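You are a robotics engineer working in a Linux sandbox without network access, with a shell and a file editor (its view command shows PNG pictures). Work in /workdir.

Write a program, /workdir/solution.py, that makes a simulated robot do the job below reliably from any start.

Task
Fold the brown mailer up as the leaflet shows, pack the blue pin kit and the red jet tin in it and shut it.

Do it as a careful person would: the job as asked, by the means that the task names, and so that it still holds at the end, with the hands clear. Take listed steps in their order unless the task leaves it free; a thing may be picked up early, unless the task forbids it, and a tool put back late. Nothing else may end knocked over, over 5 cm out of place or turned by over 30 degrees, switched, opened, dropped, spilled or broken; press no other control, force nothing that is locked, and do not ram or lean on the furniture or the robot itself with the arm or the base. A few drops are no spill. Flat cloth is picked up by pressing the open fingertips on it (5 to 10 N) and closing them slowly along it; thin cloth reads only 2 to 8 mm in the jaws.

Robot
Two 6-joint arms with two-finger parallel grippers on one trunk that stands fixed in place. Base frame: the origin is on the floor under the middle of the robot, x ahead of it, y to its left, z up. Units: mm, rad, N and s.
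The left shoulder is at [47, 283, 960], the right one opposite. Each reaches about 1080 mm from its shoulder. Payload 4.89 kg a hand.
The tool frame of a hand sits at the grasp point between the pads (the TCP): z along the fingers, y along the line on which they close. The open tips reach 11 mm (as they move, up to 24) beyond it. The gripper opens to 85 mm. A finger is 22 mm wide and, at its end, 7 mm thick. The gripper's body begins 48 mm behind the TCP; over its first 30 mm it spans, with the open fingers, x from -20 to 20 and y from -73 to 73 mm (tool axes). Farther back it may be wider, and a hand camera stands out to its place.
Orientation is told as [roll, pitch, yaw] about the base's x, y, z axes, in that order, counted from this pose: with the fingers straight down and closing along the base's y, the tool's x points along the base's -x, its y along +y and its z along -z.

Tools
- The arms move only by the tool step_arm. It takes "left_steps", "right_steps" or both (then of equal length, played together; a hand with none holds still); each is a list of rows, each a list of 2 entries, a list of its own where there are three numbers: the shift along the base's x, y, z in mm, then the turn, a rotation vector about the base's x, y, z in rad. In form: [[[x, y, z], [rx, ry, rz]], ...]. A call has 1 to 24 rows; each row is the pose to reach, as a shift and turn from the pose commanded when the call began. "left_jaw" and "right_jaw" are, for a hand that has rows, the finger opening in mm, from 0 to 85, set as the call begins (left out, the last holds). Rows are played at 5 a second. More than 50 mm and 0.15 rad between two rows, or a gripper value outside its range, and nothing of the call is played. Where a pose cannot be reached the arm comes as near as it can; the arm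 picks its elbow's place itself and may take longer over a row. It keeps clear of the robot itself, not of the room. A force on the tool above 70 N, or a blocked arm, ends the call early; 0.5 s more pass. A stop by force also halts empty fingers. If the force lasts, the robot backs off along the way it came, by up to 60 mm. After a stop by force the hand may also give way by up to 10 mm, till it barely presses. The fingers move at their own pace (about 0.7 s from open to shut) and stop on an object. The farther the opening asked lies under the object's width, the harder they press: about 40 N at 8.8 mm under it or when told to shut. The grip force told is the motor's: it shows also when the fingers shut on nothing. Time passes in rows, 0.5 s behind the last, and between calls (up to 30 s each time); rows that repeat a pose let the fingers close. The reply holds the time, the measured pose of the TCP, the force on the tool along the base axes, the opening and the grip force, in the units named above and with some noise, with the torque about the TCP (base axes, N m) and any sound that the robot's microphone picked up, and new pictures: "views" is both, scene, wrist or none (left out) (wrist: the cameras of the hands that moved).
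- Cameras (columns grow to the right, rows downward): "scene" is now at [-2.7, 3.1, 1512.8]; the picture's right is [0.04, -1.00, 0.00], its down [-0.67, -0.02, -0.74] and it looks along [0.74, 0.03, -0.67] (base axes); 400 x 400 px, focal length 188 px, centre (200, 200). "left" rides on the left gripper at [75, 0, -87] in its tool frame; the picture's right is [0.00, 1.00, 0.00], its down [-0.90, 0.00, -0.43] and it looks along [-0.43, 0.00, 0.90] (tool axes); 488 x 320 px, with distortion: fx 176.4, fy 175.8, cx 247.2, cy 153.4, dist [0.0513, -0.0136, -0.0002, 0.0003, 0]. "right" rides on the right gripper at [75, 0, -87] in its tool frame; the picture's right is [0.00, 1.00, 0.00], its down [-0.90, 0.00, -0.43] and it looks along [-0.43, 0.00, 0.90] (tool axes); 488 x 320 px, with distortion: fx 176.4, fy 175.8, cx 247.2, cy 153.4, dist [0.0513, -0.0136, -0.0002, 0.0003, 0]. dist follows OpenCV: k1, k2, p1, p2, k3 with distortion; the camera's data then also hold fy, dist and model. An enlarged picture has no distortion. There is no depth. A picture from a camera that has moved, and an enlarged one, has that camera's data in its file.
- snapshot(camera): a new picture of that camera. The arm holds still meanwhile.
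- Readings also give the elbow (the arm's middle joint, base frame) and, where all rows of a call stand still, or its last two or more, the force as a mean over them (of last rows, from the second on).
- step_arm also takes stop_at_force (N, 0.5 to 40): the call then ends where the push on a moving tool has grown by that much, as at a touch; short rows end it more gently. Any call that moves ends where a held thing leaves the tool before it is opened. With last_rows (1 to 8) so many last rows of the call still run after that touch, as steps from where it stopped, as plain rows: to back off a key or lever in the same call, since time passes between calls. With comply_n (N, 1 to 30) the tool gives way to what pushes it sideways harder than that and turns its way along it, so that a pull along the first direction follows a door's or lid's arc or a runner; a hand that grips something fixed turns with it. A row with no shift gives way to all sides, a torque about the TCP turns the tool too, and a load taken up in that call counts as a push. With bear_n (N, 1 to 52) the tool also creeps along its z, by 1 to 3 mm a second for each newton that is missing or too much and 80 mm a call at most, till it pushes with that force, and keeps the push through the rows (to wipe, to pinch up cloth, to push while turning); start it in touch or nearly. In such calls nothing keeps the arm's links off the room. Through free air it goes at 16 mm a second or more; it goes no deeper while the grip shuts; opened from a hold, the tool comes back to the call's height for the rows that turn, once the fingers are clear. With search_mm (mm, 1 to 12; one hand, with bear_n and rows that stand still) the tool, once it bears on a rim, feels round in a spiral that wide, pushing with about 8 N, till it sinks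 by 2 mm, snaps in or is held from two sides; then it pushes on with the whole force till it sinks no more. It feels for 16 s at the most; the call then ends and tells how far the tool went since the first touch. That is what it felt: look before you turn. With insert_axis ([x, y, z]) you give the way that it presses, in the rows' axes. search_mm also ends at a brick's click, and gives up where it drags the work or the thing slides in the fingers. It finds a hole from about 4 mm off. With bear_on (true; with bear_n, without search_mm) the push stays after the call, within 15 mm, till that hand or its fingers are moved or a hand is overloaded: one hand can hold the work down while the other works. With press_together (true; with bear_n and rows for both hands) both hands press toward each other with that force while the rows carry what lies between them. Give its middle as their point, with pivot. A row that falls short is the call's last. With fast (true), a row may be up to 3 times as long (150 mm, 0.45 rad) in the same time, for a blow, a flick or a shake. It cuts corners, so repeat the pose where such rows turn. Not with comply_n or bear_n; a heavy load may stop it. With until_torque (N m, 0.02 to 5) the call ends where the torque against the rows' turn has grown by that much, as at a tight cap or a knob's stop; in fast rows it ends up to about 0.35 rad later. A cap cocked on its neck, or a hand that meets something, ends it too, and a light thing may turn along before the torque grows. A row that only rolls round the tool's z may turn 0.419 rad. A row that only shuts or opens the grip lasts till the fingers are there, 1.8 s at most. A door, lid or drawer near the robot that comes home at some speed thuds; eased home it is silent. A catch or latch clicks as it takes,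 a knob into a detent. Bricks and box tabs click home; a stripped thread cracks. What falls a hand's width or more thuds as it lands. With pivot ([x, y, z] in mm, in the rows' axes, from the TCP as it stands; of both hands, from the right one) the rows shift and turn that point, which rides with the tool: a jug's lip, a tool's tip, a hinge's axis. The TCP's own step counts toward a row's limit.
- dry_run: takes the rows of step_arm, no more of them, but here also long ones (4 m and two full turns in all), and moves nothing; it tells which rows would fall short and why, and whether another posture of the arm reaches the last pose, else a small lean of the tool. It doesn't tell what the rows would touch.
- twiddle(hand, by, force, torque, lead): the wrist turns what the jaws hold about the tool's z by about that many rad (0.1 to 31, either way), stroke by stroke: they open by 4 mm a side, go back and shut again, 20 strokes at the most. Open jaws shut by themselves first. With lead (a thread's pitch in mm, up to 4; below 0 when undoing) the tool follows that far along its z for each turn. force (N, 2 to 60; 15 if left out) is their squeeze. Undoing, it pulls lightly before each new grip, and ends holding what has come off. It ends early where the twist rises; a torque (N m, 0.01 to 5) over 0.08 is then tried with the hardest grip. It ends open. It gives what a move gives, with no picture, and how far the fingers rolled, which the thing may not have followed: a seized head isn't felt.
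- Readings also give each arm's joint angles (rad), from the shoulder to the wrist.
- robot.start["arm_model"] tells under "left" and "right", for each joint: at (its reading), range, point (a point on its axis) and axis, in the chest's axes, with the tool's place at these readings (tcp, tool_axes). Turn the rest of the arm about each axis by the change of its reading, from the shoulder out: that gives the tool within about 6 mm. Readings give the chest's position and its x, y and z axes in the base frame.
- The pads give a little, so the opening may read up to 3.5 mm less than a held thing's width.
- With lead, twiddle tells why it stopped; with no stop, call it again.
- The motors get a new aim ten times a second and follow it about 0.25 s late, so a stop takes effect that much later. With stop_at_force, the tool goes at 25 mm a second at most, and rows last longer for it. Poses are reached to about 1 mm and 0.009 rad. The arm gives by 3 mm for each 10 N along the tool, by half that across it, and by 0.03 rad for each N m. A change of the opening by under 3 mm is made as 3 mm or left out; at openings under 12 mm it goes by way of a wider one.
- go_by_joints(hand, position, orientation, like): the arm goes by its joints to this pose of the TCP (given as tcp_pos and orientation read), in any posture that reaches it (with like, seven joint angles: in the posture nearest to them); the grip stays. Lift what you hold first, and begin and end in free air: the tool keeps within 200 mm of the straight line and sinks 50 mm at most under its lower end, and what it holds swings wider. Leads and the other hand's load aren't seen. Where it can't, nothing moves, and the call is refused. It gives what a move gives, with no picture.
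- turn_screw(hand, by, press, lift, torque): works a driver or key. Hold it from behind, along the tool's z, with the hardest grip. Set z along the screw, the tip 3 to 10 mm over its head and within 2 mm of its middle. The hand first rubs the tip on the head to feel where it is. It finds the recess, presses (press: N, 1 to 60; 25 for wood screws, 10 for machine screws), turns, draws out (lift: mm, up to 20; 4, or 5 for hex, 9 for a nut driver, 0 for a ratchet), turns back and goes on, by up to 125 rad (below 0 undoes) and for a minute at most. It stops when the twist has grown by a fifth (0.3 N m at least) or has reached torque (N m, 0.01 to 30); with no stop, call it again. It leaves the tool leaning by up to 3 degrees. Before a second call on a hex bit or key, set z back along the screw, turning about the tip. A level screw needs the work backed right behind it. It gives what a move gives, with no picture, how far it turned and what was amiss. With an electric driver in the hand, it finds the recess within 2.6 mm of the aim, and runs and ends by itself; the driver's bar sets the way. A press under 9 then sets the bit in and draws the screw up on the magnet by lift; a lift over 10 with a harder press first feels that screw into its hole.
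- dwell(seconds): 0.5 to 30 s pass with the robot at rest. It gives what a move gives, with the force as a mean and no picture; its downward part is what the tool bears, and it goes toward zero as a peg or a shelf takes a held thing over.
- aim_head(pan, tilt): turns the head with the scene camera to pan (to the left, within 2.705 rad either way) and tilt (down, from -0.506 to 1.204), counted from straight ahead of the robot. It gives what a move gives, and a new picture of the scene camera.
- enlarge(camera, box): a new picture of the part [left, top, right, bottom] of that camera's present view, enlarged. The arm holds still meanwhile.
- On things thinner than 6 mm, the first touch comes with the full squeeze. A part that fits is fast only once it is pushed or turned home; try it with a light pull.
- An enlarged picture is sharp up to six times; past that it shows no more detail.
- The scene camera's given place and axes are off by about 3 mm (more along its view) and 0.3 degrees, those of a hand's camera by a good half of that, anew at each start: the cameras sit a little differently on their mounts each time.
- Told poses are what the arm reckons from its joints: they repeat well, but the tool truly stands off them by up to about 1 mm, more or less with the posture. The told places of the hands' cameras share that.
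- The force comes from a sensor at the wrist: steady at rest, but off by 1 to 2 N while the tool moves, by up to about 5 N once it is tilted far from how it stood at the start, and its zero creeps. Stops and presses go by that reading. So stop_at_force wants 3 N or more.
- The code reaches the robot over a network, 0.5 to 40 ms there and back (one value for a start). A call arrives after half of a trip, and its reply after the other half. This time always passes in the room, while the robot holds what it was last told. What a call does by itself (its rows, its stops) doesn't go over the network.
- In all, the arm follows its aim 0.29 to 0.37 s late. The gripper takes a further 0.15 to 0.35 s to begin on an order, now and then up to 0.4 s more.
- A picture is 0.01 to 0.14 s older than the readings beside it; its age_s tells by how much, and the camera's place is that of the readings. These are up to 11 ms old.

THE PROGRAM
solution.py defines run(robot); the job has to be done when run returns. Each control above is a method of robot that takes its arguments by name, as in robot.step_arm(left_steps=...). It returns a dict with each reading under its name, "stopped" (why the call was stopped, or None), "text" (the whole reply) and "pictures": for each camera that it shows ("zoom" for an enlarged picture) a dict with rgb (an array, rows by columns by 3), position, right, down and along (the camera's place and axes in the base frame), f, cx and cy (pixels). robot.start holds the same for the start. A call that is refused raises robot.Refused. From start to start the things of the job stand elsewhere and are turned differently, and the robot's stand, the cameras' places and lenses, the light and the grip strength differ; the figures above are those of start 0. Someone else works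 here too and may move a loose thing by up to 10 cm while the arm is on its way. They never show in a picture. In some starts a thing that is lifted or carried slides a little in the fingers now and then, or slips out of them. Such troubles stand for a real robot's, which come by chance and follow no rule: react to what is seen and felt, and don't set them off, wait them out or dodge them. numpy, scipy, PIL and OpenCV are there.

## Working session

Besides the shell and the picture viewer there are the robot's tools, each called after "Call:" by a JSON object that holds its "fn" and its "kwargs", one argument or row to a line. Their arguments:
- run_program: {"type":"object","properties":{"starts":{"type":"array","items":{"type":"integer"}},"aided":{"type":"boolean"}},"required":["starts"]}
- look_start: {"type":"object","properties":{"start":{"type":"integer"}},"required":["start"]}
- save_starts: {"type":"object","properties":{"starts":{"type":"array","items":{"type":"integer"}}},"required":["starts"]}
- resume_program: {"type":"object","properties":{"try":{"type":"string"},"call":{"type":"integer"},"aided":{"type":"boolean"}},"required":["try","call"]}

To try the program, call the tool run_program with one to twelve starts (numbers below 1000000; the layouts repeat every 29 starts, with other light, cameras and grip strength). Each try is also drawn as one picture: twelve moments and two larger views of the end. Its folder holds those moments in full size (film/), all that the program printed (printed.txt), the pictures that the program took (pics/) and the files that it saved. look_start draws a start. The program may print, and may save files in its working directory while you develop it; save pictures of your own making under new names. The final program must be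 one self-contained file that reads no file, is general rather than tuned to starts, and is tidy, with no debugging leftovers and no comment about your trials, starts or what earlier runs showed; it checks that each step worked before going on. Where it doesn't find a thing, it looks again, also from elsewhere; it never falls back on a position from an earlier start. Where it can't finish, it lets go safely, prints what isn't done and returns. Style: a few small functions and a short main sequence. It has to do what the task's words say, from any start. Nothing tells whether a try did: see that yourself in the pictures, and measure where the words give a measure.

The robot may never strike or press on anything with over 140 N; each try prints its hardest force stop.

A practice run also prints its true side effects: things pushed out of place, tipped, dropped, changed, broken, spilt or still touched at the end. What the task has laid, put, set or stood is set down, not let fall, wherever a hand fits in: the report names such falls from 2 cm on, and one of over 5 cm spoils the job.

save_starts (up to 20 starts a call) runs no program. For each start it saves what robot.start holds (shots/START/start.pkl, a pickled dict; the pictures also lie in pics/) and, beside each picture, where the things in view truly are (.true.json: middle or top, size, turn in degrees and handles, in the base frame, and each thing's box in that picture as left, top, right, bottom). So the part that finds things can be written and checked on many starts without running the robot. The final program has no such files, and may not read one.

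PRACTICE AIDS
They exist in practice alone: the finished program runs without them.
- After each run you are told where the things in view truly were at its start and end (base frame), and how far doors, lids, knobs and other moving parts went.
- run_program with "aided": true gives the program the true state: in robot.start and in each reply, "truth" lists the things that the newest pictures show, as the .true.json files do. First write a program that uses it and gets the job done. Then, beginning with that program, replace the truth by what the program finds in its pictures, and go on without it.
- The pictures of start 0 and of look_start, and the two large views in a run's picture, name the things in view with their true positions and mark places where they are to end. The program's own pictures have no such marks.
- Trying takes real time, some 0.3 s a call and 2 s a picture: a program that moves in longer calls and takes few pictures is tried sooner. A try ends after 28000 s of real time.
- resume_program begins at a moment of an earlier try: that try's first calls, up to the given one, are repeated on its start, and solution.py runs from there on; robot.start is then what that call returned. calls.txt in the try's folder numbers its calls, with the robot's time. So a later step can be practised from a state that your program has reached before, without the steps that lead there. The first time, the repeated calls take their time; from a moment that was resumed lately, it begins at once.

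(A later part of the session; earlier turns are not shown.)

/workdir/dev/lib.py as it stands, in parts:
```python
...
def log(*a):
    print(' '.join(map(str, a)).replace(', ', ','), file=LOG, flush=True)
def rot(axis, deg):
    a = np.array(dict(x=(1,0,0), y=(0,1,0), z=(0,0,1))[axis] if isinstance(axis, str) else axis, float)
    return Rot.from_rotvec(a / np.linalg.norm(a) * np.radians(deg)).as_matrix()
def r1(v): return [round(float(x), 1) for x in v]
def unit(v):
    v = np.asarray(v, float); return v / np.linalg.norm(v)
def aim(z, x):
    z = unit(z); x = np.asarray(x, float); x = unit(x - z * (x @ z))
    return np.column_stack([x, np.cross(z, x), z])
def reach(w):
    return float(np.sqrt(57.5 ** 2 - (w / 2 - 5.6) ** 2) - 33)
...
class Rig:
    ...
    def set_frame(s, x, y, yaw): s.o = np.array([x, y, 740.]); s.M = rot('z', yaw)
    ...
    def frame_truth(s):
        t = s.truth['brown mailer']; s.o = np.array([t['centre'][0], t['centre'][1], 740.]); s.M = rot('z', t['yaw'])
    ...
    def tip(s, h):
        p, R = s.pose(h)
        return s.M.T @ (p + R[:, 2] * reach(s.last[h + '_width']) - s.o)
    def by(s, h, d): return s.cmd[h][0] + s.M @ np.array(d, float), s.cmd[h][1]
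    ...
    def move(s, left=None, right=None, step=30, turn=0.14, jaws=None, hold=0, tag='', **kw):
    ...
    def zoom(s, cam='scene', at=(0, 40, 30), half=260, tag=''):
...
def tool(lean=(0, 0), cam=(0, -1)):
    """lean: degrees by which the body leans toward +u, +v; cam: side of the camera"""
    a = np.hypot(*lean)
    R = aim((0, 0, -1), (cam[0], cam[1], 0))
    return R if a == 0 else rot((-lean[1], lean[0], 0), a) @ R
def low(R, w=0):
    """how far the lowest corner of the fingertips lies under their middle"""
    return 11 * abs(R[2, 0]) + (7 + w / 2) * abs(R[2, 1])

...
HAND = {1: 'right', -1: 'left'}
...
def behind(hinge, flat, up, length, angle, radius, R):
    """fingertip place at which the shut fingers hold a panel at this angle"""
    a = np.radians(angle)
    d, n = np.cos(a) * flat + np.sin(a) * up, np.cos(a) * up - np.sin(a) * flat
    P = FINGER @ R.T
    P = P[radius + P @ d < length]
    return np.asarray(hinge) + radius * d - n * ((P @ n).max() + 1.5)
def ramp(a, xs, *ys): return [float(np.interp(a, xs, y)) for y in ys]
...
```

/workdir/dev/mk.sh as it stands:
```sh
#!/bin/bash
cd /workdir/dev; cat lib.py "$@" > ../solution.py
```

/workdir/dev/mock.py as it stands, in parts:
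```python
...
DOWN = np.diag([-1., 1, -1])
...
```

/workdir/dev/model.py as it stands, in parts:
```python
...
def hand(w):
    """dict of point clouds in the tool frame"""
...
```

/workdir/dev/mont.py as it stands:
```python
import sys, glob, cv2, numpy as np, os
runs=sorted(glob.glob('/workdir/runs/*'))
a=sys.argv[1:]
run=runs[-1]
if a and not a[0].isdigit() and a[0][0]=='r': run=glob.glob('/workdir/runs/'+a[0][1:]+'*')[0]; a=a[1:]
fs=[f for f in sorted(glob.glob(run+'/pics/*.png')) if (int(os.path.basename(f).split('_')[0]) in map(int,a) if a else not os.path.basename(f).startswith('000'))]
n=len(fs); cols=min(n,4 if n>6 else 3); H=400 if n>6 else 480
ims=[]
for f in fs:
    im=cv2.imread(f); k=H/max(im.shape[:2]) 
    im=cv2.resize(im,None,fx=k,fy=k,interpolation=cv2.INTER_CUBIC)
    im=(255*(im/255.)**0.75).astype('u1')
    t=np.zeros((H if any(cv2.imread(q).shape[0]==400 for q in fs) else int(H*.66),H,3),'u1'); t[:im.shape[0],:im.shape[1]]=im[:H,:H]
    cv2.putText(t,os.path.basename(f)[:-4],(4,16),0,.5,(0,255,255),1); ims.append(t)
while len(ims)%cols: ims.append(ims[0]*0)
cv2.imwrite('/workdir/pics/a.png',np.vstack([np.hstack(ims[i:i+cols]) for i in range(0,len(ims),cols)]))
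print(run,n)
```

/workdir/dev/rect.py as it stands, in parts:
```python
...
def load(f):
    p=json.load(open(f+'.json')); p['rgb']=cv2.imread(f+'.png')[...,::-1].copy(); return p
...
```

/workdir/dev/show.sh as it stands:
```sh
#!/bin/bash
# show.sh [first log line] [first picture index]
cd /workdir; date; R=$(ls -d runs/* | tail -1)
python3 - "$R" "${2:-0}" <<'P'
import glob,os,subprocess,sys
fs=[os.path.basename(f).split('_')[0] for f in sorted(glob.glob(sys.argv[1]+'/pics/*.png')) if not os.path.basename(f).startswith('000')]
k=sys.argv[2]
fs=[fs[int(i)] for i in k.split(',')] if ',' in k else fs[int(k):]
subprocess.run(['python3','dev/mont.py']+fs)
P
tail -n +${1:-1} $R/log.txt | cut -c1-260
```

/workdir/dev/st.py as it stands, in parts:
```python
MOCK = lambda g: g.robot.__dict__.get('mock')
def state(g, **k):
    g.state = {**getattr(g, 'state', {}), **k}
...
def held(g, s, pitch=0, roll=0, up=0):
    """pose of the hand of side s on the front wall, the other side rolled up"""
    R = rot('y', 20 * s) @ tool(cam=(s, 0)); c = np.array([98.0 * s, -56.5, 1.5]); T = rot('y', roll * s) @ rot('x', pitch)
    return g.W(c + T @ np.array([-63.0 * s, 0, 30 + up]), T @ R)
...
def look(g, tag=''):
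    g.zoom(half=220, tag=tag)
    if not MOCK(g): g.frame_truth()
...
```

View /workdir/pics/a.png

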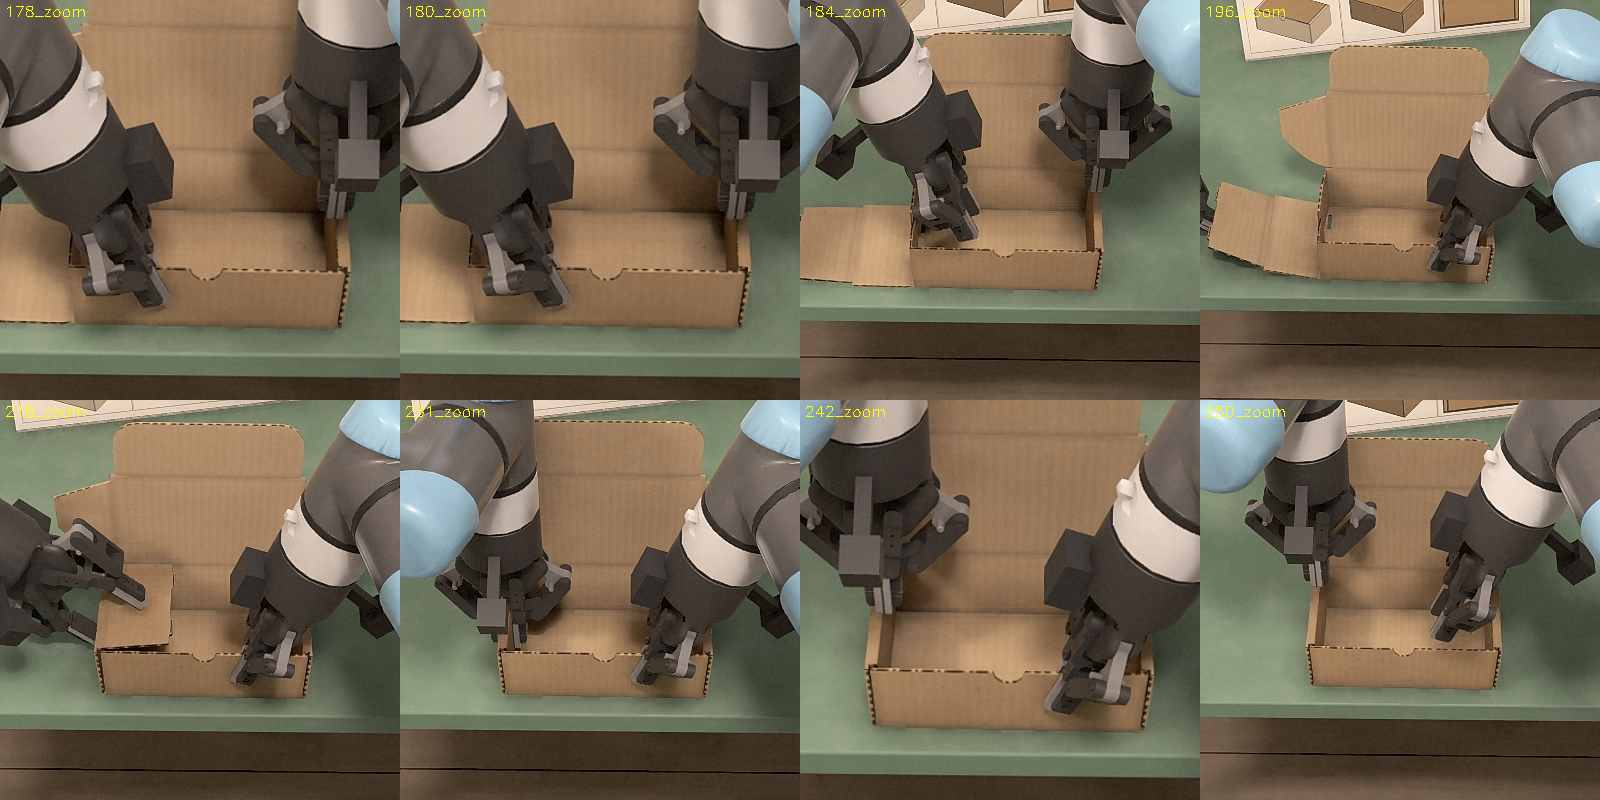

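```bash
cd /workdir; tail -n 2 runs/025_start2/calls.txt; python3 - <<'P'
import json
t=json.load(open('shots/2/pics/000_scene.true.json'))
for x in t['things']:
    if 'mailer' not in x['name'] or x['name'] in('brown mailer','brown mailer inside','brown mailer lid','brown mailer tuck flap','brown mailer left lid wing'): print(x)
P
ls pics start0 start0/pics
```

```text
209 337.1 s step_arm
210 337.1 s enlarge
{'name': 'brown mailer', 'centre': [708.0, 0.0, 741.0], 'size': [196.0, 113.0, 3.0], 'yaw': -85.0, 'tilt': 0, 'foot_top_z': [740.0, 743.0], 'box': [185, 154, 223, 171]}
{'name': 'blue pin kit', 'centre': [789.0, 340.0, 749.0], 'size': [85.0, 50.0, 18.0], 'yaw': -41.0, 'tilt': 0, 'foot_top_z': [740.0, 758.0], 'box': [134, 143, 152, 157]}
{'name': 'brown mailer inside', 'top': [712.0, 0.0, 743.0], 'size': [152.0, 86.0], 'yaw': -85.0}
{'name': 'red jet tin', 'centre': [772.0, -315.0, 749.0], 'size': [52.0, 52.0, 18.0], 'yaw': 118.0, 'tilt': 0, 'foot_top_z': [740.0, 758.0], 'box': [256, 149, 267, 158]}
{'name': 'brown mailer left lid wing', 'centre': [874.0, 124.0, 741.0], 'handles': [[883.0, 148.0, 741.0]], 'moves': 'turns', 'axis': [1.0, 0.08, 0.0], 'pivot': [874.0, 101.0, 741.0], 'now': 0.0, 'shut_open': [90.0, 0.0], 'box': [177, 136, 187, 148]}
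pics:
a.png

start0:
pics

start0/pics:
000_left.json
000_left.png
000_right.json
000_right.png
000_scene.json
000_scene.png
```

```bash
cd /workdir/dev; python3 - <<'P'
from model import *
import json
for w in (50,58,64,85):
    H=hand(w); P=np.vstack([H['pad'],H['link'],H['body']]); tip=H['pad'][:,2].max()
    print(w,[ (h,round(P[(tip-P[:,2])<=h][:,1].max())) for h in (15,25,35,45,50,55,60,65,75,90)])
for s in range(29):
    t={x['name']:x for c in ('scene','left','right') for x in json.load(open(f'/workdir/shots/{s}/pics/000_{c}.true.json'))['things']}
    m,k,n=t['brown mailer'],t.get('blue pin kit'),t.get('red jet tin')
    print(s,m['centre'][:2],m['yaw'],'kit',k['centre'][:2],k['yaw'],round(np.hypot(k['centre'][0]-47,k['centre'][1]-283)),'tin',n['centre'][:2],round(np.hypot(n['centre'][0]-47,n['centre'][1]+283)),k['size'],n['size'][0])
P
```

```text
50 [(15, 32), (25, 39), (35, 42), (45, 55), (50, 57), (55, 57), (60, 59), (65, 59), (75, 62), (90, 66)]
58 [(15, 36), (25, 43), (35, 46), (45, 55), (50, 61), (55, 61), (60, 62), (65, 63), (75, 64), (90, 66)]
64 [(15, 39), (25, 46), (35, 49), (45, 58), (50, 64), (55, 64), (60, 64), (65, 65), (75, 66), (90, 67)]
85 [(15, 50), (25, 56), (35, 60), (45, 69), (50, 75), (55, 75), (60, 75), (65, 75), (75, 75), (90, 75)]
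0 [769.0, 41.0] -103.0 kit [820.0, 391.0] 141.0 781 tin [825.0, -355.0] 781 [85.0, 50.0, 18.0] 52.0
1 [690.0, 134.0] -68.0 kit [723.0, 493.0] 49.0 708 tin [665.0, -147.0] 633 [85.0, 50.0, 18.0] 52.0
2 [708.0, 0.0] -85.0 kit [789.0, 340.0] -41.0 744 tin [772.0, -315.0] 726 [85.0, 50.0, 18.0] 52.0
3 [780.0, 62.0] -68.0 kit [821.0, 338.0] -55.0 776 tin [669.0, -334.0] 624 [85.0, 50.0, 18.0] 52.0
4 [754.0, 87.0] -132.0 kit [723.0, 360.0] -162.0 680 tin [829.0, -353.0] 785 [85.0, 50.0, 18.0] 52.0
5 [754.0, -89.0] -57.0 kit [817.0, 248.0] -106.0 771 tin [623.0, -346.0] 579 [85.0, 50.0, 18.0] 52.0
6 [736.0, 34.0] -128.0 kit [858.0, 373.0] -168.0 816 tin [700.0, -278.0] 653 [85.0, 50.0, 18.0] 52.0
7 [732.0, 153.0] -69.0 kit [674.0, 460.0] 122.0 652 tin [726.0, -265.0] 679 [85.0, 50.0, 18.0] 52.0
8 [676.0, -23.0] -68.0 kit [752.0, 308.0] -116.0 705 tin [854.0, -295.0] 807 [85.0, 50.0, 18.0] 52.0
9 [786.0, -105.0] 35.0 kit [706.0, 372.0] -109.0 665 tin [807.0, -410.0] 771 [85.0, 50.0, 18.0] 52.0
10 [688.0, -42.0] -65.0 kit [730.0, 333.0] -164.0 685 tin [703.0, -350.0] 659 [85.0, 50.0, 18.0] 52.0
11 [739.0, 25.0] -84.0 kit [758.0, 481.0] 148.0 738 tin [732.0, -283.0] 685 [85.0, 50.0, 18.0] 52.0
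12 [701.0, -48.0] -80.0 kit [718.0, 384.0] 70.0 679 tin [703.0, -376.0] 663 [85.0, 50.0, 18.0] 52.0
13 [774.0, -65.0] -33.0 kit [731.0, 213.0] 99.0 688 tin [807.0, -281.0] 760 [85.0, 50.0, 18.0] 52.0
14 [758.0, -50.0] 19.0 kit [865.0, 235.0] 177.0 819 tin [662.0, -319.0] 616 [85.0, 50.0, 18.0] 52.0
15 [702.0, -99.0] -64.0 kit [639.0, 346.0] 146.0 595 tin [679.0, -390.0] 641 [85.0, 50.0, 18.0] 52.0
16 [732.0, 45.0] -103.0 kit [656.0, 288.0] 138.0 609 tin [848.0, -227.0] 803 [85.0, 50.0, 18.0] 52.0
17 [773.0, -3.0] -121.0 kit [784.0, 329.0] 139.0 738 tin [771.0, -371.0] 729 [85.0, 50.0, 18.0] 52.0
18 [752.0, 28.0] -43.0 kit [721.0, 276.0] 67.0 674 tin [843.0, -454.0] 814 [85.0, 50.0, 18.0] 52.0
19 [796.0, 5.0] 173.0 kit [754.0, 302.0] 115.0 707 tin [881.0, -303.0] 834 [85.0, 50.0, 18.0] 52.0
20 [764.0, 25.0] -49.0 kit [712.0, 298.0] -46.0 665 tin [765.0, -345.0] 721 [85.0, 50.0, 18.0] 52.0
21 [738.0, 70.0] -75.0 kit [788.0, 338.0] 59.0 743 tin [699.0, -361.0] 657 [85.0, 50.0, 18.0] 52.0
22 [772.0, 120.0] -30.0 kit [703.0, 356.0] -86.0 660 tin [720.0, -286.0] 673 [85.0, 50.0, 18.0] 52.0
23 [754.0, 34.0] -73.0 kit [850.0, 315.0] -11.0 804 tin [950.0, -203.0] 907 [85.0, 50.0, 18.0] 52.0
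24 [728.0, 46.0] -73.0 kit [858.0, 341.0] -101.0 813 tin [646.0, -351.0] 603 [85.0, 50.0, 18.0] 52.0
25 [716.0, 105.0] -113.0 kit [807.0, 494.0] -157.0 789 tin [667.0, -299.0] 620 [85.0, 50.0, 18.0] 52.0
26 [716.0, -44.0] -19.0 kit [807.0, 321.0] -157.0 761 tin [749.0, -369.0] 707 [85.0, 50.0, 18.0] 52.0
27 [768.0, 122.0] 34.0 kit [908.0, 498.0] 80.0 887 tin [835.0, -149.0] 799 [85.0, 50.0, 18.0] 52.0
28 [732.0, 3.0] -123.0 kit [642.0, 374.0] -156.0 602 tin [739.0, -248.0] 693 [85.0, 50.0, 18.0] 52.0
```

```bash
cd /workdir/dev; cat >> st.py <<'P'
def pack(g, name, h, u, push=None):
    W = g.W; t = g.truth[name]; p = np.array([t['centre'][0], t['centre'][1], 740.]); w = t['size'][1]
    yaw = (t['yaw'] + 90) % 180 - 90 if 'kit' in name else 0
    R = rot('z', yaw) @ rot('y', -12) @ DOWN
    at = lambda z: (p + (0, 0, z + low(R) - 0) - R[:, 2] * reach(w), R)
    g.move(**{h: [g.by(h, (0, 0, 130 - g.tip(h)[2])), at(130), at(50)]}, jaws={h: w + 25}, step=40, tag='over')
    g.move(**{h: [at(3)]}, step=15, hold=1, tag='down')
    g.move(**{h: [at(3)]}, jaws={h: w - 6}, hold=4, tag='grip')
    R2 = tool((0, -12)); to = lambda z: W((u, 4, z + 3 + low(R2)), R2, w)
    g.move(**{h: [at(40), at(100), to(100)]}, step=35, tag='carry'); g.zoom(h)
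    g.move(**{h: [to(14)]}, step=20, tag='in')
    g.move(**{h: [to(0)]}, step=2, stop_at_force=3, tag='set')
    g.move(**{h: [g.by(h, (0, 0, 1))]}, jaws={h: w + 8}, hold=2, tag='open'); g.zoom(half=150)
    for _ in range(2):
        if not g.move(**{h: [to(85)]}, step=20, tag='up')['stopped']: break
    if push:
        R3 = tool((-8, -8))
        g.move(**{h: [W((u - 45, 4, 85), R3)]}, jaws={h: 0}, hold=1)
        g.move(**{h: [W((u - 45, 4, 10), R3), W((push - 26 - 8, 4, 10), R3), W((push - 45, 4, 12), R3), W((push - 45, 4, 100), R3)]}, step=15, tag='push')
    s = 1 if h == 'right' else -1
    g.move(**{h: [W((200 * s, -20, 130), tool((20 * s, 0)))]}, step=40); look(g, 'packed')
    log([r1(g.M.T @ (np.array(g.truth[n]['centre']) - g.o)) + [g.truth[n]['yaw']] for n in ('blue pin kit', 'red jet tin')])
def corner(th): return np.array([0, 56.5 - 109.5 * np.cos(np.radians(th)), 64.5 + 109.5 * np.sin(np.radians(th))])
def on_flap(g, s, th=91, be=0, off=22):
    T = rot('x', 90 - th + be)
    return g.W(corner(th) + (-15 * s, 0, 0) + T @ Z * off, T @ rot('y', 10 * s) @ tool(cam=(s, 0)))
def wing(g, s):
    W = g.W; h, o = HAND[s], HAND[-s]; R = tool((62 * s, 0))
    def at(a): return W(behind((87 * s, 56.5, 128), s * U, -V, 54, a, ramp(a, [0, 80], [44, 40])[0], R), R)
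    out = lambda v: W((175 * s, v, 135), R)
    g.move(**{h: [out(-10)]}, jaws={h: 0}, step=40)
    g.move(**{o: [W((-170 * s, -30, 265), on_flap(g, -s)[1] if 0 else tool(cam=(-s, 0))), on_flap(g, -s, off=85)], h: [out(85)]}, jaws={o: 40}, step=40, tag='over flap')
    g.move(**{o: [on_flap(g, -s)], h: [at(-18)]}, step=20, tag='down')
    g.move(**{o: [on_flap(g, -s)]}, jaws={o: 0}, hold=3, tag='grip'); state(g, **{h[0] + 'lw': None})
    g.move(**{h: [at(a) for a in range(0, 91, 10)]}, tag='wing'); g.zoom(half=260)
    g.move(**{h: [at(a) for a in range(100, 161, 10)]}, hold=1, tag='wing over'); g.zoom(half=260)
    g.robot.dwell(seconds=4); g.n += 1
    g.move(**{h: [at(a) for a in range(145, 59, -15)] + [out(10)]}, tag='wing back'); state(g, **{h[0] + 'lw': 88}); g.zoom(half=260)
def leave_flap(g, s):
    h = HAND[s]
    g.move(**{h: [on_flap(g, s)]}, jaws={h: 30}, hold=2)
    for _ in range(2):
        if not g.move(**{h: [on_flap(g, s, off=90), g.W((190 * s, 0, 265), tool((30 * s, 0)))]}, step=35, tag='off')['stopped']: break
def flap(g):
    W = g.W; R = tool((-50, 22))
    stop = behind((-15, 56.5, 1.5), V, Z, 63, 90, 42, R)
    g.move(left=[W((-190, 130, 120), R), W(stop + (0, 40, 0), R), W(stop, R)], step=30, tag='backstop'); state(g, tf=None)
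    g.move(right=[on_flap(g, 1, 91, b) for b in range(5, 91, 5)], hold=1, tag='twist'); g.zoom(half=260)
    g.robot.dwell(seconds=3); g.n += 1
    g.move(right=[on_flap(g, 1, 91, b) for b in range(80, 49, -10)], tag='untwist')
    g.move(right=[on_flap(g, 1, 91, 50)], jaws={'right': 30}, hold=2)
    for _ in range(2):
        if not g.move(right=[on_flap(g, 1, 91, 50, 85)], tag='off')['stopped']: break
    state(g, tf=50); look(g)
def straddle(g, th, be, a, w=None, lean=None):
    lean = th - be / 2 if lean is None else lean
    w = 2 * (a * np.cos(np.radians(be / 2)) + 1.5) if w is None else w
    t = np.radians(th); R = rot('x', -lean) @ tool(cam=(1, 0))
    back = corner(th) + a * np.array([0, np.cos(t), -np.sin(t)]) + 1.5 * np.array([0, np.sin(t), np.cos(t)])
    return g.W(back - rot('x', -lean) @ V * w / 2, R, w), w
def shut(g):
    S = lambda *a, **k: straddle(g, *a, **k)[0]; h = 'right'; state(g, l=None)
    p, R = S(98, 50, 14, 80, 10)
    g.move(right=[(p + (0, 0, 75), R)], jaws={h: 80}, step=35, tag='over lid')
    g.move(right=[(p, R)], step=20)
    g.move(right=[S(th, 50, 14, 80, 10) for th in range(90, 39, -5)], tag='lid down'); g.zoom(half=220)
    g.move(right=[S(38, 50, 38, 80, 10)], step=6, tag='slide'); g.zoom(half=220)
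    for be in (62, 76, 88, 99, 108, 115):
        pose, w = straddle(g, 37, be, 38)
        g.move(right=[pose], jaws={h: w}, hold=1, tag='close')
        if be in (76, 99, 115): g.zoom(half=200)
    g.move(right=[S(th, 115, 38) for th in (33, 29, 25)], hold=1, tag='in'); g.zoom(half=200)
    g.move(right=[S(22, 0, 38, 56, -25)], jaws={h: 56}, hold=1, tag='open'); g.zoom(half=200)
    g.move(right=[S(17, 0, 34, 66, -15)], jaws={h: 66}, hold=1, tag='open'); g.zoom(half=200)
    g.move(right=[S(th, 0, 30, 66, -12) for th in (12, 8, 4, 0, -2)], hold=2, tag='shut'); g.zoom(half=200)
    g.move(right=[g.by(h, (0, 0, 80))], left=[g.by('left', (0, 30, 0)), g.by('left', (-120, 40, 60))], tag='off'); look(g)
    g.robot.dwell(seconds=10); g.n += 1; look(g)
P
cat > e9.py <<'P'
def run(robot):
    g = Rig(robot); g.set_frame(630, -1, -91); state(g, bw=90, l=0, fw=90, **{a + b: 90 for a in 'lr' for b in ('fe', 'be', 'ow', 'wt', 'iw')})
    if MOCK(g): g.move(right=[held(g, 1, 1, up=70)], left=[g.W((-90, 0, 100), tool())], jaws=dict(left=0, right=24))
    else: g.zoom(half=420); g.frame_truth()
    g.move(left=[g.W((-200, -20, 130), tool((-20, 0)))])
    pack(g, 'red jet tin', 'right', 12, 47); pack(g, 'blue pin kit', 'left', -20)
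    wing(g, 1); leave_flap(g, -1); look(g); wing(g, -1); flap(g); shut(g)
P
./mk.sh st.py e9.py; python3 mock.py 2 | cut -c1-200
```

```text
6 carry | card=-1 right link rlw row9
17 carry | card=-1 left link llw row9
26 grip | card=-0 left link tf row1
28 wing over | card=5 right link l row7
35 grip | card=-0 right link tf row1
37 wing over | card=5 left link l row7
39 backstop | card=4 left link bw row13
```

```bash
cd /workdir/dev; python3 - <<'P'
s=open('st.py').read()
s=s.replace("g.move(**{h: [at(40), at(100), to(100)]}, step=35, tag='carry')","s = 1 if h == 'right' else -1\n    g.move(**{h: [at(40), W((250 * s, -10, 80), R2, w), W((140 * s, -10, 90), R2, w), to(85)]}, step=35, tag='carry')")
s=s.replace("g.by(h, (0, 0, 130 - g.tip(h)[2])), at(130), at(50)]","g.by(h, (0, 0, 130 - g.tip(h)[2])), W((250 * (1 if h == 'right' else -1), -20, 130), tool()), at(100), at(50)]")
open('st.py','w').write(s)
P
./mk.sh st.py e9.py; python3 mock.py 2 | cut -c1-200
```

```text
26 grip | card=-0 left link tf row1
28 wing over | card=5 right link l row7
35 grip | card=-0 right link tf row1
37 wing over | card=5 left link l row7
39 backstop | card=4 left link bw row13
```

Call:
{"fn": "resume_program", "kwargs": {
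  "try": "runs/025_start2",
  "call": 210,
  "aided": true
}}

```text
start 2: the program ran to its end; ended at 490 s after 89 calls; force stops 0; side effects: none; picture: runs/026_start2/film.png
truly, at the start (base frame, mm): brown mailer middle [708.0, 0.0, 741.0], turned -85.0 degrees; blue pin kit middle [789.0, 340.0, 749.0], turned -41.0 degrees; brown mailer inside top [712.0, 0.0, 743.0], turned -85.0 degrees; red jet tin middle [772.0, -315.0, 749.0], turned 118.0 degrees; brown mailer left inner wall middle [692.0, 199.0, 741.0], turned to 0.0 degrees (shut 90.0, open 0.0); brown mailer left wall top middle [695.0, 164.0, 741.0], turned to 0.0 degrees (shut 90.0, open 0.0); brown mailer left outer wall middle [698.0, 130.0, 741.0], turned to -0.0 degrees (shut 90.0, open 0.0); brown mailer left front ear middle [612.0, 113.0, 741.0], turned to -0.0 degrees (shut 90.0, open 0.0); brown mailer left back ear middle [785.0, 127.0, 741.0], turned to 0.0 degrees (shut 90.0, open 0.0); brown mailer left lid wing middle [874.0, 124.0, 741.0], turned to 0.0 degrees (shut 90.0, open 0.0); brown mailer right front ear middle [632.0, -127.0, 741.0], turned to -0.0 degrees (shut 90.0, open 0.0); brown mailer right inner wall middle [725.0, -198.0, 741.0], turned to 0.0 degrees (shut 90.0, open 0.0); brown mailer right wall top middle [722.0, -164.0, 741.0], turned to 0.0 degrees (shut 90.0, open 0.0); brown mailer right outer wall middle [719.0, -129.0, 741.0], turned to -0.0 degrees (shut 90.0, open 0.0); brown mailer front wall middle [621.0, -7.0, 741.0], turned to 0.0 degrees (shut 90.0, open 0.0); brown mailer back wall middle [796.0, 7.0, 741.0], turned to -0.0 degrees (shut 90.0, open 0.0)
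truly, at the end (base frame, mm): brown mailer middle [622.0, -1.0, 741.0], turned -90.0 degrees; blue pin kit middle [624.0, 19.0, 752.0], turned 0.0 degrees; brown mailer inside top [626.0, -1.0, 743.0], turned -90.0 degrees; red jet tin middle [626.0, -50.0, 752.0], turned 124.0 degrees; brown mailer tuck flap middle [568.0, -1.0, 873.0], turned to 53.9 degrees (shut 90.0, open 0.0); brown mailer lid middle [636.0, -1.0, 842.0], turned to 46.3 degrees (shut 90.0, open 0.0); brown mailer front wall middle [565.0, -1.0, 773.0], turned to 90.5 degrees (shut 90.0, open 0.0); brown mailer left lid wing middle [620.0, 86.0, 825.0], turned to 91.7 degrees (shut 90.0, open 0.0); brown mailer right lid wing middle [621.0, -87.0, 825.0], turned to 91.4 degrees (shut 90.0, open 0.0); brown mailer left wall top middle [621.0, 94.0, 805.0], turned to 84.0 degrees (shut 90.0, open 0.0); brown mailer right wall top middle [622.0, -96.0, 805.0], turned to 81.1 degrees (shut 90.0, open 0.0); brown mailer left front ear middle [590.0, 94.0, 771.0], turned to 89.5 degrees (shut 90.0, open 0.0); brown mailer right front ear middle [591.0, -96.0, 771.0], turned to 89.5 degrees (shut 90.0, open 0.0); brown mailer left inner wall middle [621.0, 91.0, 774.0], turned to 95.3 degrees (shut 90.0, open 0.0); brown mailer left outer wall middle [621.0, 98.0, 773.0], turned to 89.6 degrees (shut 90.0, open 0.0); brown mailer right inner wall middle [622.0, -92.0, 775.0], turned to 98.2 degrees (shut 90.0, open 0.0)
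truly, parts that move: brown mailer left inner wall turns from 90 (shut) to 0 (open) degrees: 0 at the start, 0 to 100.3 on the way, 95.3 at the end; brown mailer left wall top turns from 90 (shut) to 0 (open) degrees: 0 at the start, 0 to 84 on the way, 84 at the end; brown mailer left outer wall turns from 90 (shut) to 0 (open) degrees: -0 at the start, -0 to 90.4 on the way, 89.6 at the end; brown mailer left front ear turns from 90 (shut) to 0 (open) degrees: -0 at the start, -0 to 89.9 on the way, 89.5 at the end; brown mailer left back ear turns from 90 (shut) to 0 (open) degrees: 0 at the start, 0 to 90 on the way, 89.5 at the end; brown mailer left lid wing turns from 90 (shut) to 0 (open) degrees: 0 at the start, 0 to 158.3 on the way, 91.7 at the end; brown mailer right front ear turns from 90 (shut) to 0 (open) degrees: -0 at the start, -0 to 89.5 on the way, 89.5 at the end; brown mailer right inner wall turns from 90 (shut) to 0 (open) degrees: 0 at the start, 0 to 101.1 on the way, 98.2 at the end
```

```bash
cd /workdir; sed -i 's/ \(lbe\|lfe\|rbe\|rfe\|low\|row\|fw\|bw\)=\(89\|90\)//g' runs/026*/log.txt; dev/show.sh 1 1,2,3,6,7,8,14,15,-10,-9,-8,-6,-5,-4,-3,-1 | grep -v '^[0-9]*  t'
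```

```text
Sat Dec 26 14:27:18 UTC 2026
/workdir/runs/026_start2 16
2 PIC  liw=96 lwt=84 riw=98 rwt=81 ([0.0,0.0,1.0],-91.0,0)
4 over t344 lF[0.0,-0.5,0.4] r[311.1,145.8,59.1] w77 F[-0.2,-0.0,-0.1] 
5 down t345 lF[0.2,-0.5,0.4] r[311.6,145.9,11.8] w77 F[-0.5,0.1,-0.5] 
6 grip t348 lF[0.4,-0.7,0.5] r[311.6,147.2,5.5] w52 F[-0.8,0.3,-0.2] 
7 carry t351 lF[-0.4,-0.5,0.4] r[12.3,3.6,90.1] w52 F[-0.2,0.6,-0.9] 
8 PIC  lwt=84 riw=98 rwt=81 ([0.0,0.0,1.0],-91.0,0)
9 in t353 lF[-0.1,-0.5,0.4] r[12.2,3.8,19.9] w52 F[-0.8,-0.0,-1.4] 
10 set t355 lF[-0.1,-0.4,0.4] r[12.1,4.1,8.1] w52 F[-0.7,0.7,0.2]  stopped in row 7 (right hand): 
11 open t356 lF[0.1,-0.2,0.0] r[12.1,3.7,11.2] w61 F[-0.4,0.6,-0.3] 
12 PIC  liw=96 riw=98 rwt=81 ([0.0,0.0,1.0],-91.0,0)
13 up t358 lF[0.0,-0.4,0.4] r[12.4,3.5,91.9] w61 F[-0.5,0.1,-0.6] 
15 push t364 lF[0.3,-0.3,0.7] r[2.0,3.6,100.2] w0 F[-0.4,0.7,-0.9] 
17 PIC packed liw=96 lwt=84 riw=98 rwt=81 ([0.0,0.0,1.0],-91.0,0)
[[-343.7,153.0,9.0,-41.0],[44.9,6.8,12.0,121.0]]
18 over t369 l[-344.5,151.3,58.9] w76 F[0.3,-0.3,0.8] rF[-0.1,-0.1,0.1] 
19 down t371 l[-344.5,151.5,11.9] w76 F[-0.6,0.3,1.3] rF[-0.0,0.2,-0.3] 
20 grip t373 l[-343.8,152.6,5.6] w50 F[-0.3,-0.0,1.2] rF[0.2,0.0,-0.3] 
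21 carry t377 l[-19.4,3.4,90.4] w50 F[0.7,0.2,-2.1] rF[0.2,0.1,0.2] 
22 PIC  liw=96 lwt=84 riw=98 rwt=81 ([0.0,0.0,1.0],-91.0,0)
23 in t378 l[-19.6,3.5,19.5] w50 F[0.9,0.9,-0.3] rF[0.3,0.1,0.1] 
24 set t380 l[-19.2,4.0,8.5] w50 F[-0.5,-0.1,1.1] rF[0.5,0.1,0.2]  stopped in row 7 (left hand): 
25 open t382 l[-19.4,3.5,11.3] w58 F[-0.3,-0.4,-0.4] rF[0.3,-0.1,0.1] 
26 PIC  liw=96 lwt=84 riw=98 rwt=81 ([0.0,0.0,1.0],-91.0,0)
27 up t384 l[-19.4,3.3,91.8] w58 F[0.2,-0.3,-0.1] rF[0.3,0.2,0.1] 
29 PIC packed liw=96 lwt=84 riw=98 rwt=81 ([0.0,0.0,1.0],-91.0,0)
[[-19.1,4.7,12.0,-1.0],[48.9,6.9,12.0,122.0]]
31 over flap t391 l[15.2,59.3,260.9] w40 F[-0.5,0.1,0.4] r[175.2,84.6,135.7] w0 F[2.0,-0.6,-0.3]  
32 down t393 l[15.1,58.4,198.3] w40 F[-0.0,0.1,0.2] r[124.1,85.2,128.4] w0 F[1.8,-0.4,0.3]  
33 grip t395 l[15.5,58.4,196.4] w3 F[0.5,0.2,0.3] rF[1.8,-0.7,0.3] 
34 wing t398 lF[-1.7,-0.8,0.4] r[92.7,16.4,129.0] w0 F[3.7,0.1,0.2] 
35 PIC  liw=96 lwt=84 l=-2 riw=98 rlw=85 rwt=81 ([-1.9,-5.0,2.0],-92.0,0)
36 wing over t400 lF[-1.5,0.9,0.5] r[54.3,30.0,128.4] w0 F[3.0,-2.0,0.0] 
37 PIC  liw=96 lwt=84 l=-2 riw=98 rlw=158 rwt=81 tf=2 ([-1.9,-4.0,2.0],-91.0,0)
39 wing back t407 lF[-0.5,0.5,0.0] r[175.6,9.9,135.4] w0 F[1.9,-1.0,0.4] 
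40 PIC  liw=96 lwt=84 l=-2 riw=98 rlw=92 rwt=81 ([-0.9,-3.0,2.0],-91.0,0)
42 off t412 l[-190.5,-0.7,265.6] w30 F[0.4,0.2,1.5] rF[1.6,-1.1,0.5] 
43 PIC  lwt=84 l=-2 riw=98 rlw=92 rwt=81 ([-0.9,-3.0,1.0],-91.0,0)
45 over flap t418 l[-174.8,84.6,135.3] w0 F[-0.1,-0.7,1.4] r[-14.8,58.7,260.5] w40 F[0.5,0.1,0.1]  
46 down t420 l[-123.4,85.0,128.2] w0 F[-0.0,0.1,1.9] r[-14.8,58.6,198.0] w40 F[0.3,0.4,0.2]  
47 grip t422 lF[-0.2,0.1,2.1] r[-15.1,58.6,196.2] w3 F[0.7,0.6,0.7] 
48 wing t425 l[-92.4,15.7,128.4] w0 F[-1.5,0.8,1.0] rF[1.7,-0.6,0.5] 
49 PIC  liw=96 llw=86 lwt=84 l=-2 riw=98 rlw=92 rwt=81 ([2.1,-5.0,2.0],-90.0,0)
50 wing over t427 l[-54.0,30.0,128.4] w0 F[-1.6,-1.8,1.6] rF[1.8,1.3,0.2] 
51 PIC  liw=96 llw=158 lwt=84 l=-2 riw=98 rlw=92 rwt=81 tf=2 ([1.1,-4.0,2.0],-91.0,0)
53 wing back t434 l[-175.2,9.2,135.3] w0 F[0.2,-0.9,2.6] rF[0.5,0.8,0.5] 
54 PIC  liw=96 llw=92 lwt=84 riw=98 rlw=92 rwt=81 ([1.0,-2.0,2.0],-91.0,0)
55 backstop t437 l[-14.7,69.3,44.3] w0 F[-0.8,-0.7,1.3] rF[-0.4,0.5,0.4] 
56 twist t442 lF[-0.5,0.7,0.4] r[-14.8,35.3,175.3] w3 F[1.0,-3.1,-1.3] 
57 PIC  liw=96 llw=92 lwt=84 riw=98 rlw=92 rwt=81 tf=88 ([1.0,1.0,1.0],-91.0,0)
59 untwist t448 lF[-0.9,-0.1,1.3] r[-15.0,41.3,189.2] w3 F[-1.1,-0.6,2.1] 
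61 off t451 lF[-0.6,-0.3,1.4] r[-14.8,-6.8,229.9] w30 F[-1.2,0.1,-1.6] 
62 PIC  liw=96 llw=92 lwt=84 riw=98 rlw=92 rwt=81 tf=49 ([0.0,0.0,1.0],-91.0,0)
63 over lid t453 lF[-0.6,-0.2,1.7] r[0.1,31.5,241.9] w80 F[0.7,0.4,0.6] 
65 lid down t457 lF[-0.5,0.2,1.6] r[0.2,-54.7,135.6] w81 F[0.6,1.6,2.5] 
66 PIC  bw=91 liw=96 llw=92 lwt=84 l=45 riw=98 rlw=92 rwt=81 tf=49 ([0.1,-5.0,1.0],-90.0,0)
67 slide t460 lF[-0.2,-0.1,1.6] r[-0.4,-38.4,125.3] w85 F[-0.1,-3.2,13.6] 
68 PIC  liw=96 llw=92 lwt=84 l=44 riw=98 rlw=92 rwt=81 tf=59 ([0.1,-5.0,2.0],-90.0,0)
69 close t462 lF[-0.0,2.5,1.0] r[-0.4,-31.8,123.5] w77 F[0.3,-3.4,17.3] 
70 close t463 lF[-0.4,-0.2,1.3] r[-0.6,-29.7,120.5] w73 F[0.5,-1.7,16.3] 
71 PIC  liw=96 llw=92 lwt=84 l=48 rlw=92 rwt=81 tf=75 ([0.1,-4.0,7.0],-90.0,5)
72 close t465 lF[-0.5,0.2,1.0] r[-0.6,-27.8,116.9] w70 F[-0.9,-1.9,15.3] 
73 close t467 lF[-0.1,-0.0,1.2] r[-0.6,-24.9,115.4] w66 F[-0.2,-2.0,15.7] 
74 PIC  liw=95 llw=92 lwt=84 l=46 riw=98 rlw=92 rwt=81 tf=92 ([0.1,-4.0,5.0],-90.0,4)
75 close t468 lF[-0.4,-0.3,1.2] r[-0.4,-23.4,113.9] w62 F[-1.8,-2.3,15.4] 
76 close t470 lF[-0.4,0.1,0.8] r[-0.3,-20.6,112.9] w60 F[-0.8,-1.9,14.5] 
77 PIC  liw=95 llw=92 lwt=84 l=44 riw=98 rlw=92 rwt=81 tf=103 ([0.1,-4.0,4.0],-90.0,3)
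78 in t472 lF[-0.7,0.9,1.2] r[0.6,-27.8,85.7] w45 F[-1.3,-2.5,1.0]  stopped in row 4 (right hand): the held thing left the tool; the commanded pose is now the measured one
79 PIC  bw=91 liw=95 llw=92 lwt=84 l=63 rlw=92 rwt=81 tf=108 ([1.0,2.0,1.0],-90.0,0)
80 open t474 lF[-0.5,-0.2,2.0] r[0.3,-35.9,82.0] w56 F[-1.0,-1.2,0.3] 
81 PIC  bw=91 liw=95 llw=92 lwt=84 l=66 rlw=92 rwt=81 tf=88 ([1.0,1.0,1.0],-90.0,0)
82 open t475 lF[-0.7,-0.7,2.0] r[0.6,-48.2,81.5] w67 F[-0.9,1.9,1.2] 
83 PIC  bw=91 liw=95 llw=92 lwt=84 l=69 rlw=92 rwt=81 tf=63 ([1.0,-1.0,2.0],-90.0,0)
84 shut t478 lF[-0.6,-0.5,1.6] r[0.5,-55.4,61.5] w68 F[1.7,0.1,7.7] 
85 PIC  bw=91 liw=95 llw=92 lwt=84 l=86 rlw=92 rwt=81 tf=51 ([1.1,-4.0,1.0],-90.0,0)
86 off t480 l[-135.0,108.9,103.9] w0 F[-0.2,-0.1,0.1] r[0.6,-56.2,137.4] w67 F[-0.6,-0.2,-0.9]  
87 PIC  liw=95 llw=92 lwt=84 l=46 riw=98 rlw=91 rwt=81 tf=54 ([1.1,-5.0,1.0],-90.0,0)
89 PIC  liw=95 llw=92 lwt=84 l=46 riw=98 rlw=91 rwt=81 tf=54 ([0.0,0.0,1.0],-90.0,0)
```

View /workdir/pics/a.png

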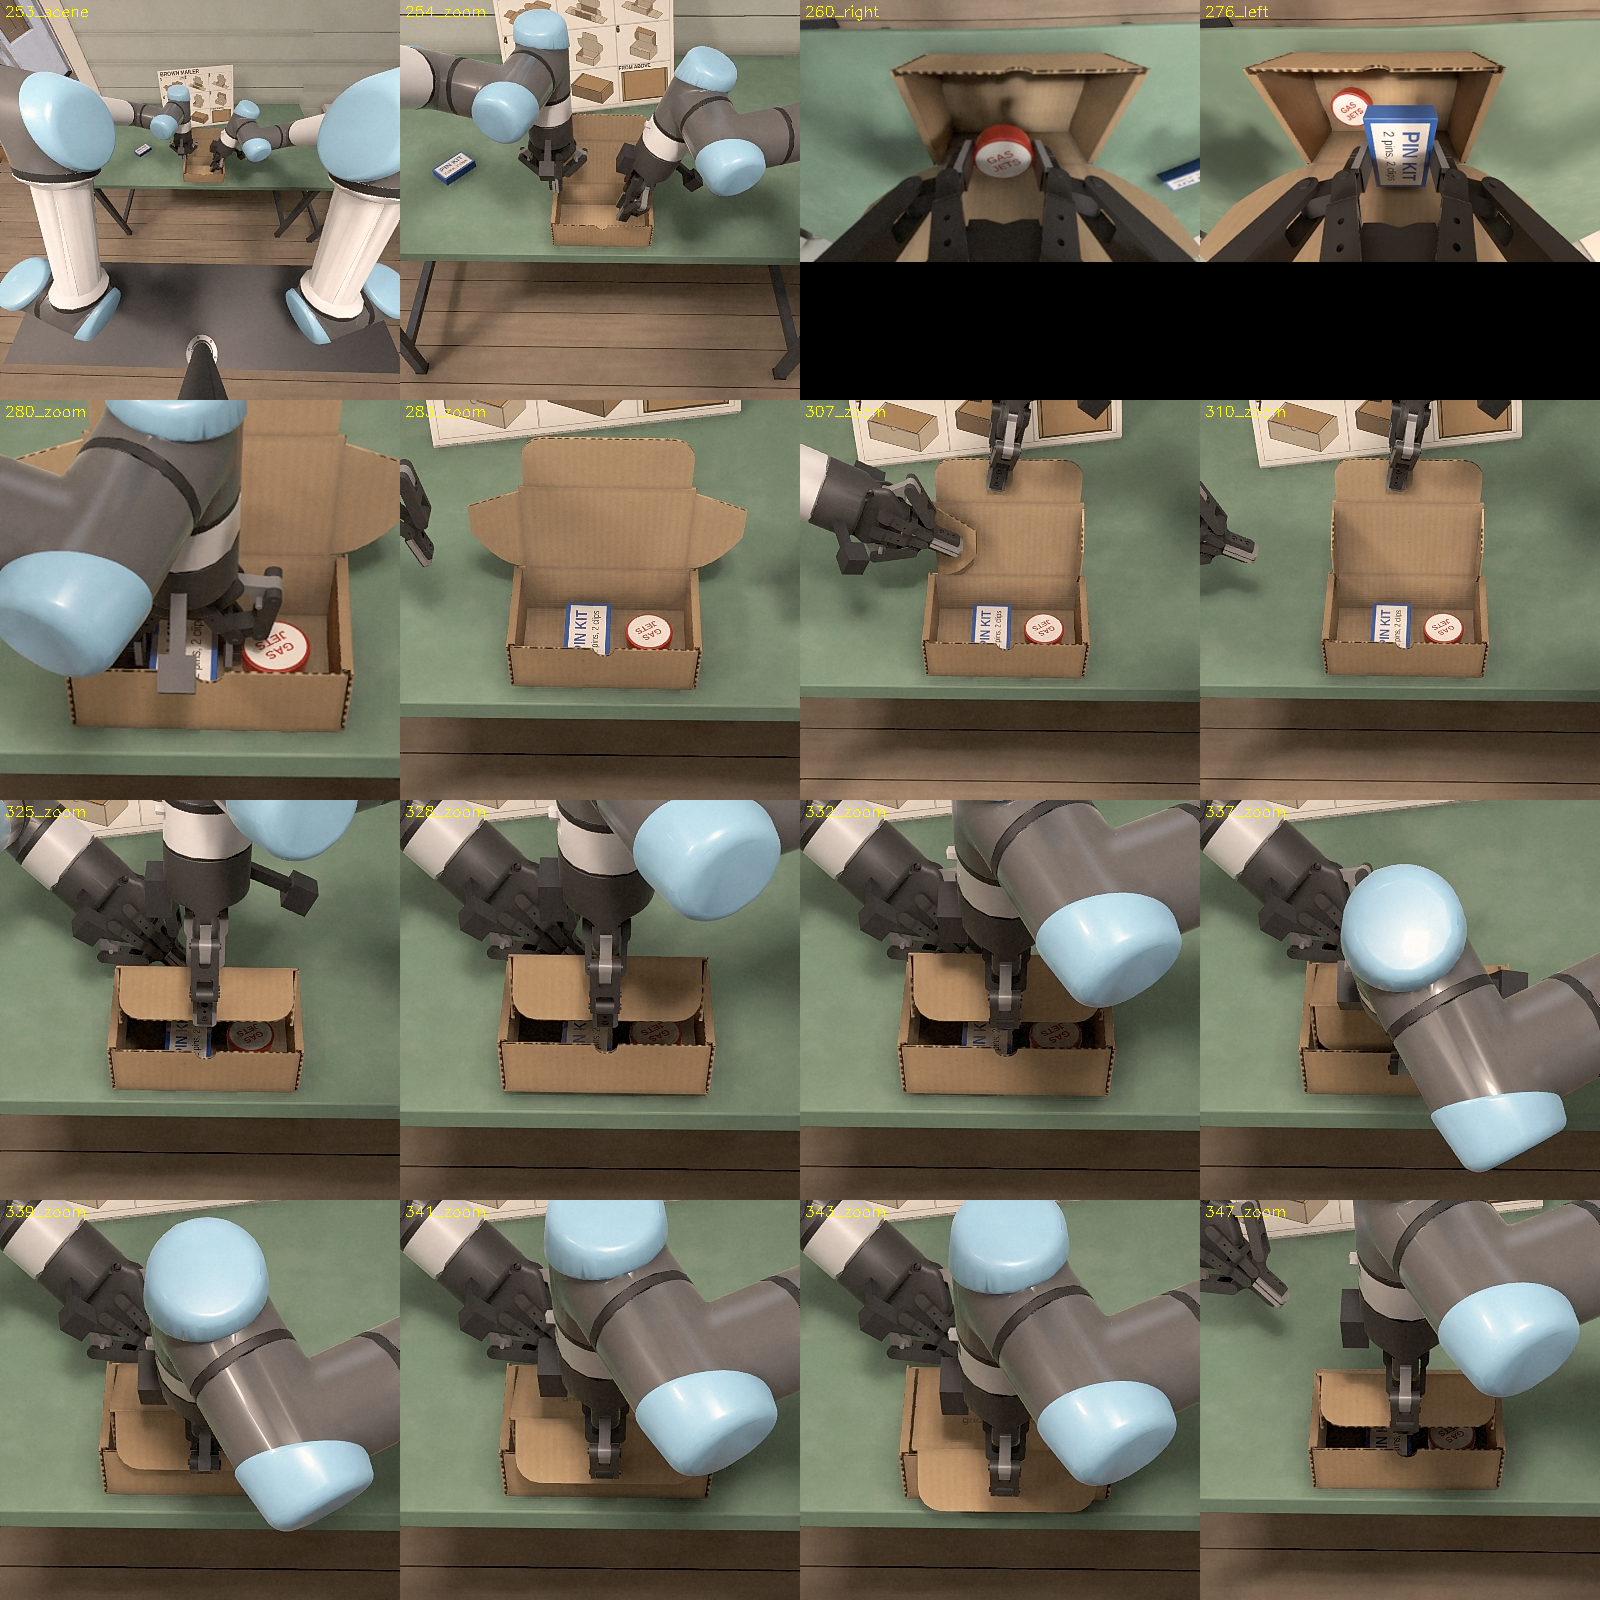

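```bash
cd /workdir; python3 - <<'P'
from PIL import Image
R='runs/026_start2/pics/'
ims=[Image.open(R+f'{n}_zoom.png') for n in (325,328,332,335)]
print(ims[0].size)
W=Image.new('RGB',(1500,1200))
for i,im in enumerate(ims):
    w,h=im.size
    W.paste(im.crop((int(w*.2),int(h*.25),int(w*.85),int(h*.77))).resize((750,600),Image.LANCZOS),((i%2)*750,(i//2)*600))
W.save('pics/a.png')
P
sed -n '272,280p' runs/026_start2/calls.txt | tr '\n' ';'; ls runs/026_start2/pics | grep png | tr '\n' ' ' | tail -c 300
```

```text
(400, 400)
272 450.8 s enlarge;273 453.1 s step_arm;274 454.6 s step_arm;275 457.4 s step_arm;276 457.4 s enlarge;277 459.8 s step_arm;278 459.8 s enlarge;279 461.5 s step_arm;280 463.2 s step_arm; 276_left.png 280_zoom.png 283_zoom.png 290_zoom.png 292_zoom.png 295_zoom.png 298_zoom.png 305_zoom.png 307_zoom.png 310_zoom.png 314_zoom.png 319_zoom.png 323_zoom.png 325_zoom.png 328_zoom.png 332_zoom.png 335_zoom.png 337_zoom.png 339_zoom.png 341_zoom.png 343_zoom.png 345_zoom.png 347_zoom.png 
```

```bash
cd /workdir/dev; cat > e10.py <<'P'
def run(robot):
    g = Rig(robot); g.set_frame(627, -1, -90); W = g.W
    g.zoom(half=220); g.frame_truth()
    Rc = aim((0.35, 0.55, -0.75), (0, -0.5, 1))
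    def camat(p, look):
        z = unit(np.array(look) - p); Rm = aim(z, (0, 0, 1)) @ rot('y', 25.5)
        R = g.M @ Rm
        return g.o + g.M @ np.array(p, float) - R @ np.array([75, 0, -87.]), R
    g.move(left=[g.by('left', (0, 30, 0)), g.by('left', (-170, 40, 80)), camat(np.array([-230., -40, 200]), (-88, 15, 70))], step=35)
    R = tool((10, 10), (1, 0))
    def at(th, r=85):
        t = np.radians(th); d, n = np.array([0, -np.cos(t), np.sin(t)]), np.array([0, np.sin(t), np.cos(t)])
        return W(behind((0, 56.5, 64.5), V, Z, 110, 180 - th, r, R), R)
    g.move(right=[g.by('right', (0, -10, 40)), W((20, 100, 270), R), at(100, 95)], jaws={'right': 0}, step=30)
    for th in (85, 70, 60, 55, 50, 45, 40, 35, 30, 25):
        g.move(right=[at(th)], step=6, hold=2, tag=str(th))
        if th in (70, 55, 45, 40, 30): g.zoom('left', half=60)
    g.move(right=[g.by('right', (0, 0, 90))]); g.zoom('left', half=60)
P
./mk.sh st.py e10.py; python3 mock.py 2
```

```text
2  | reach=-13 right row15 [ 0.3  1.2  0.   1.1  1.4 -1.4]; elbow=3 right
```

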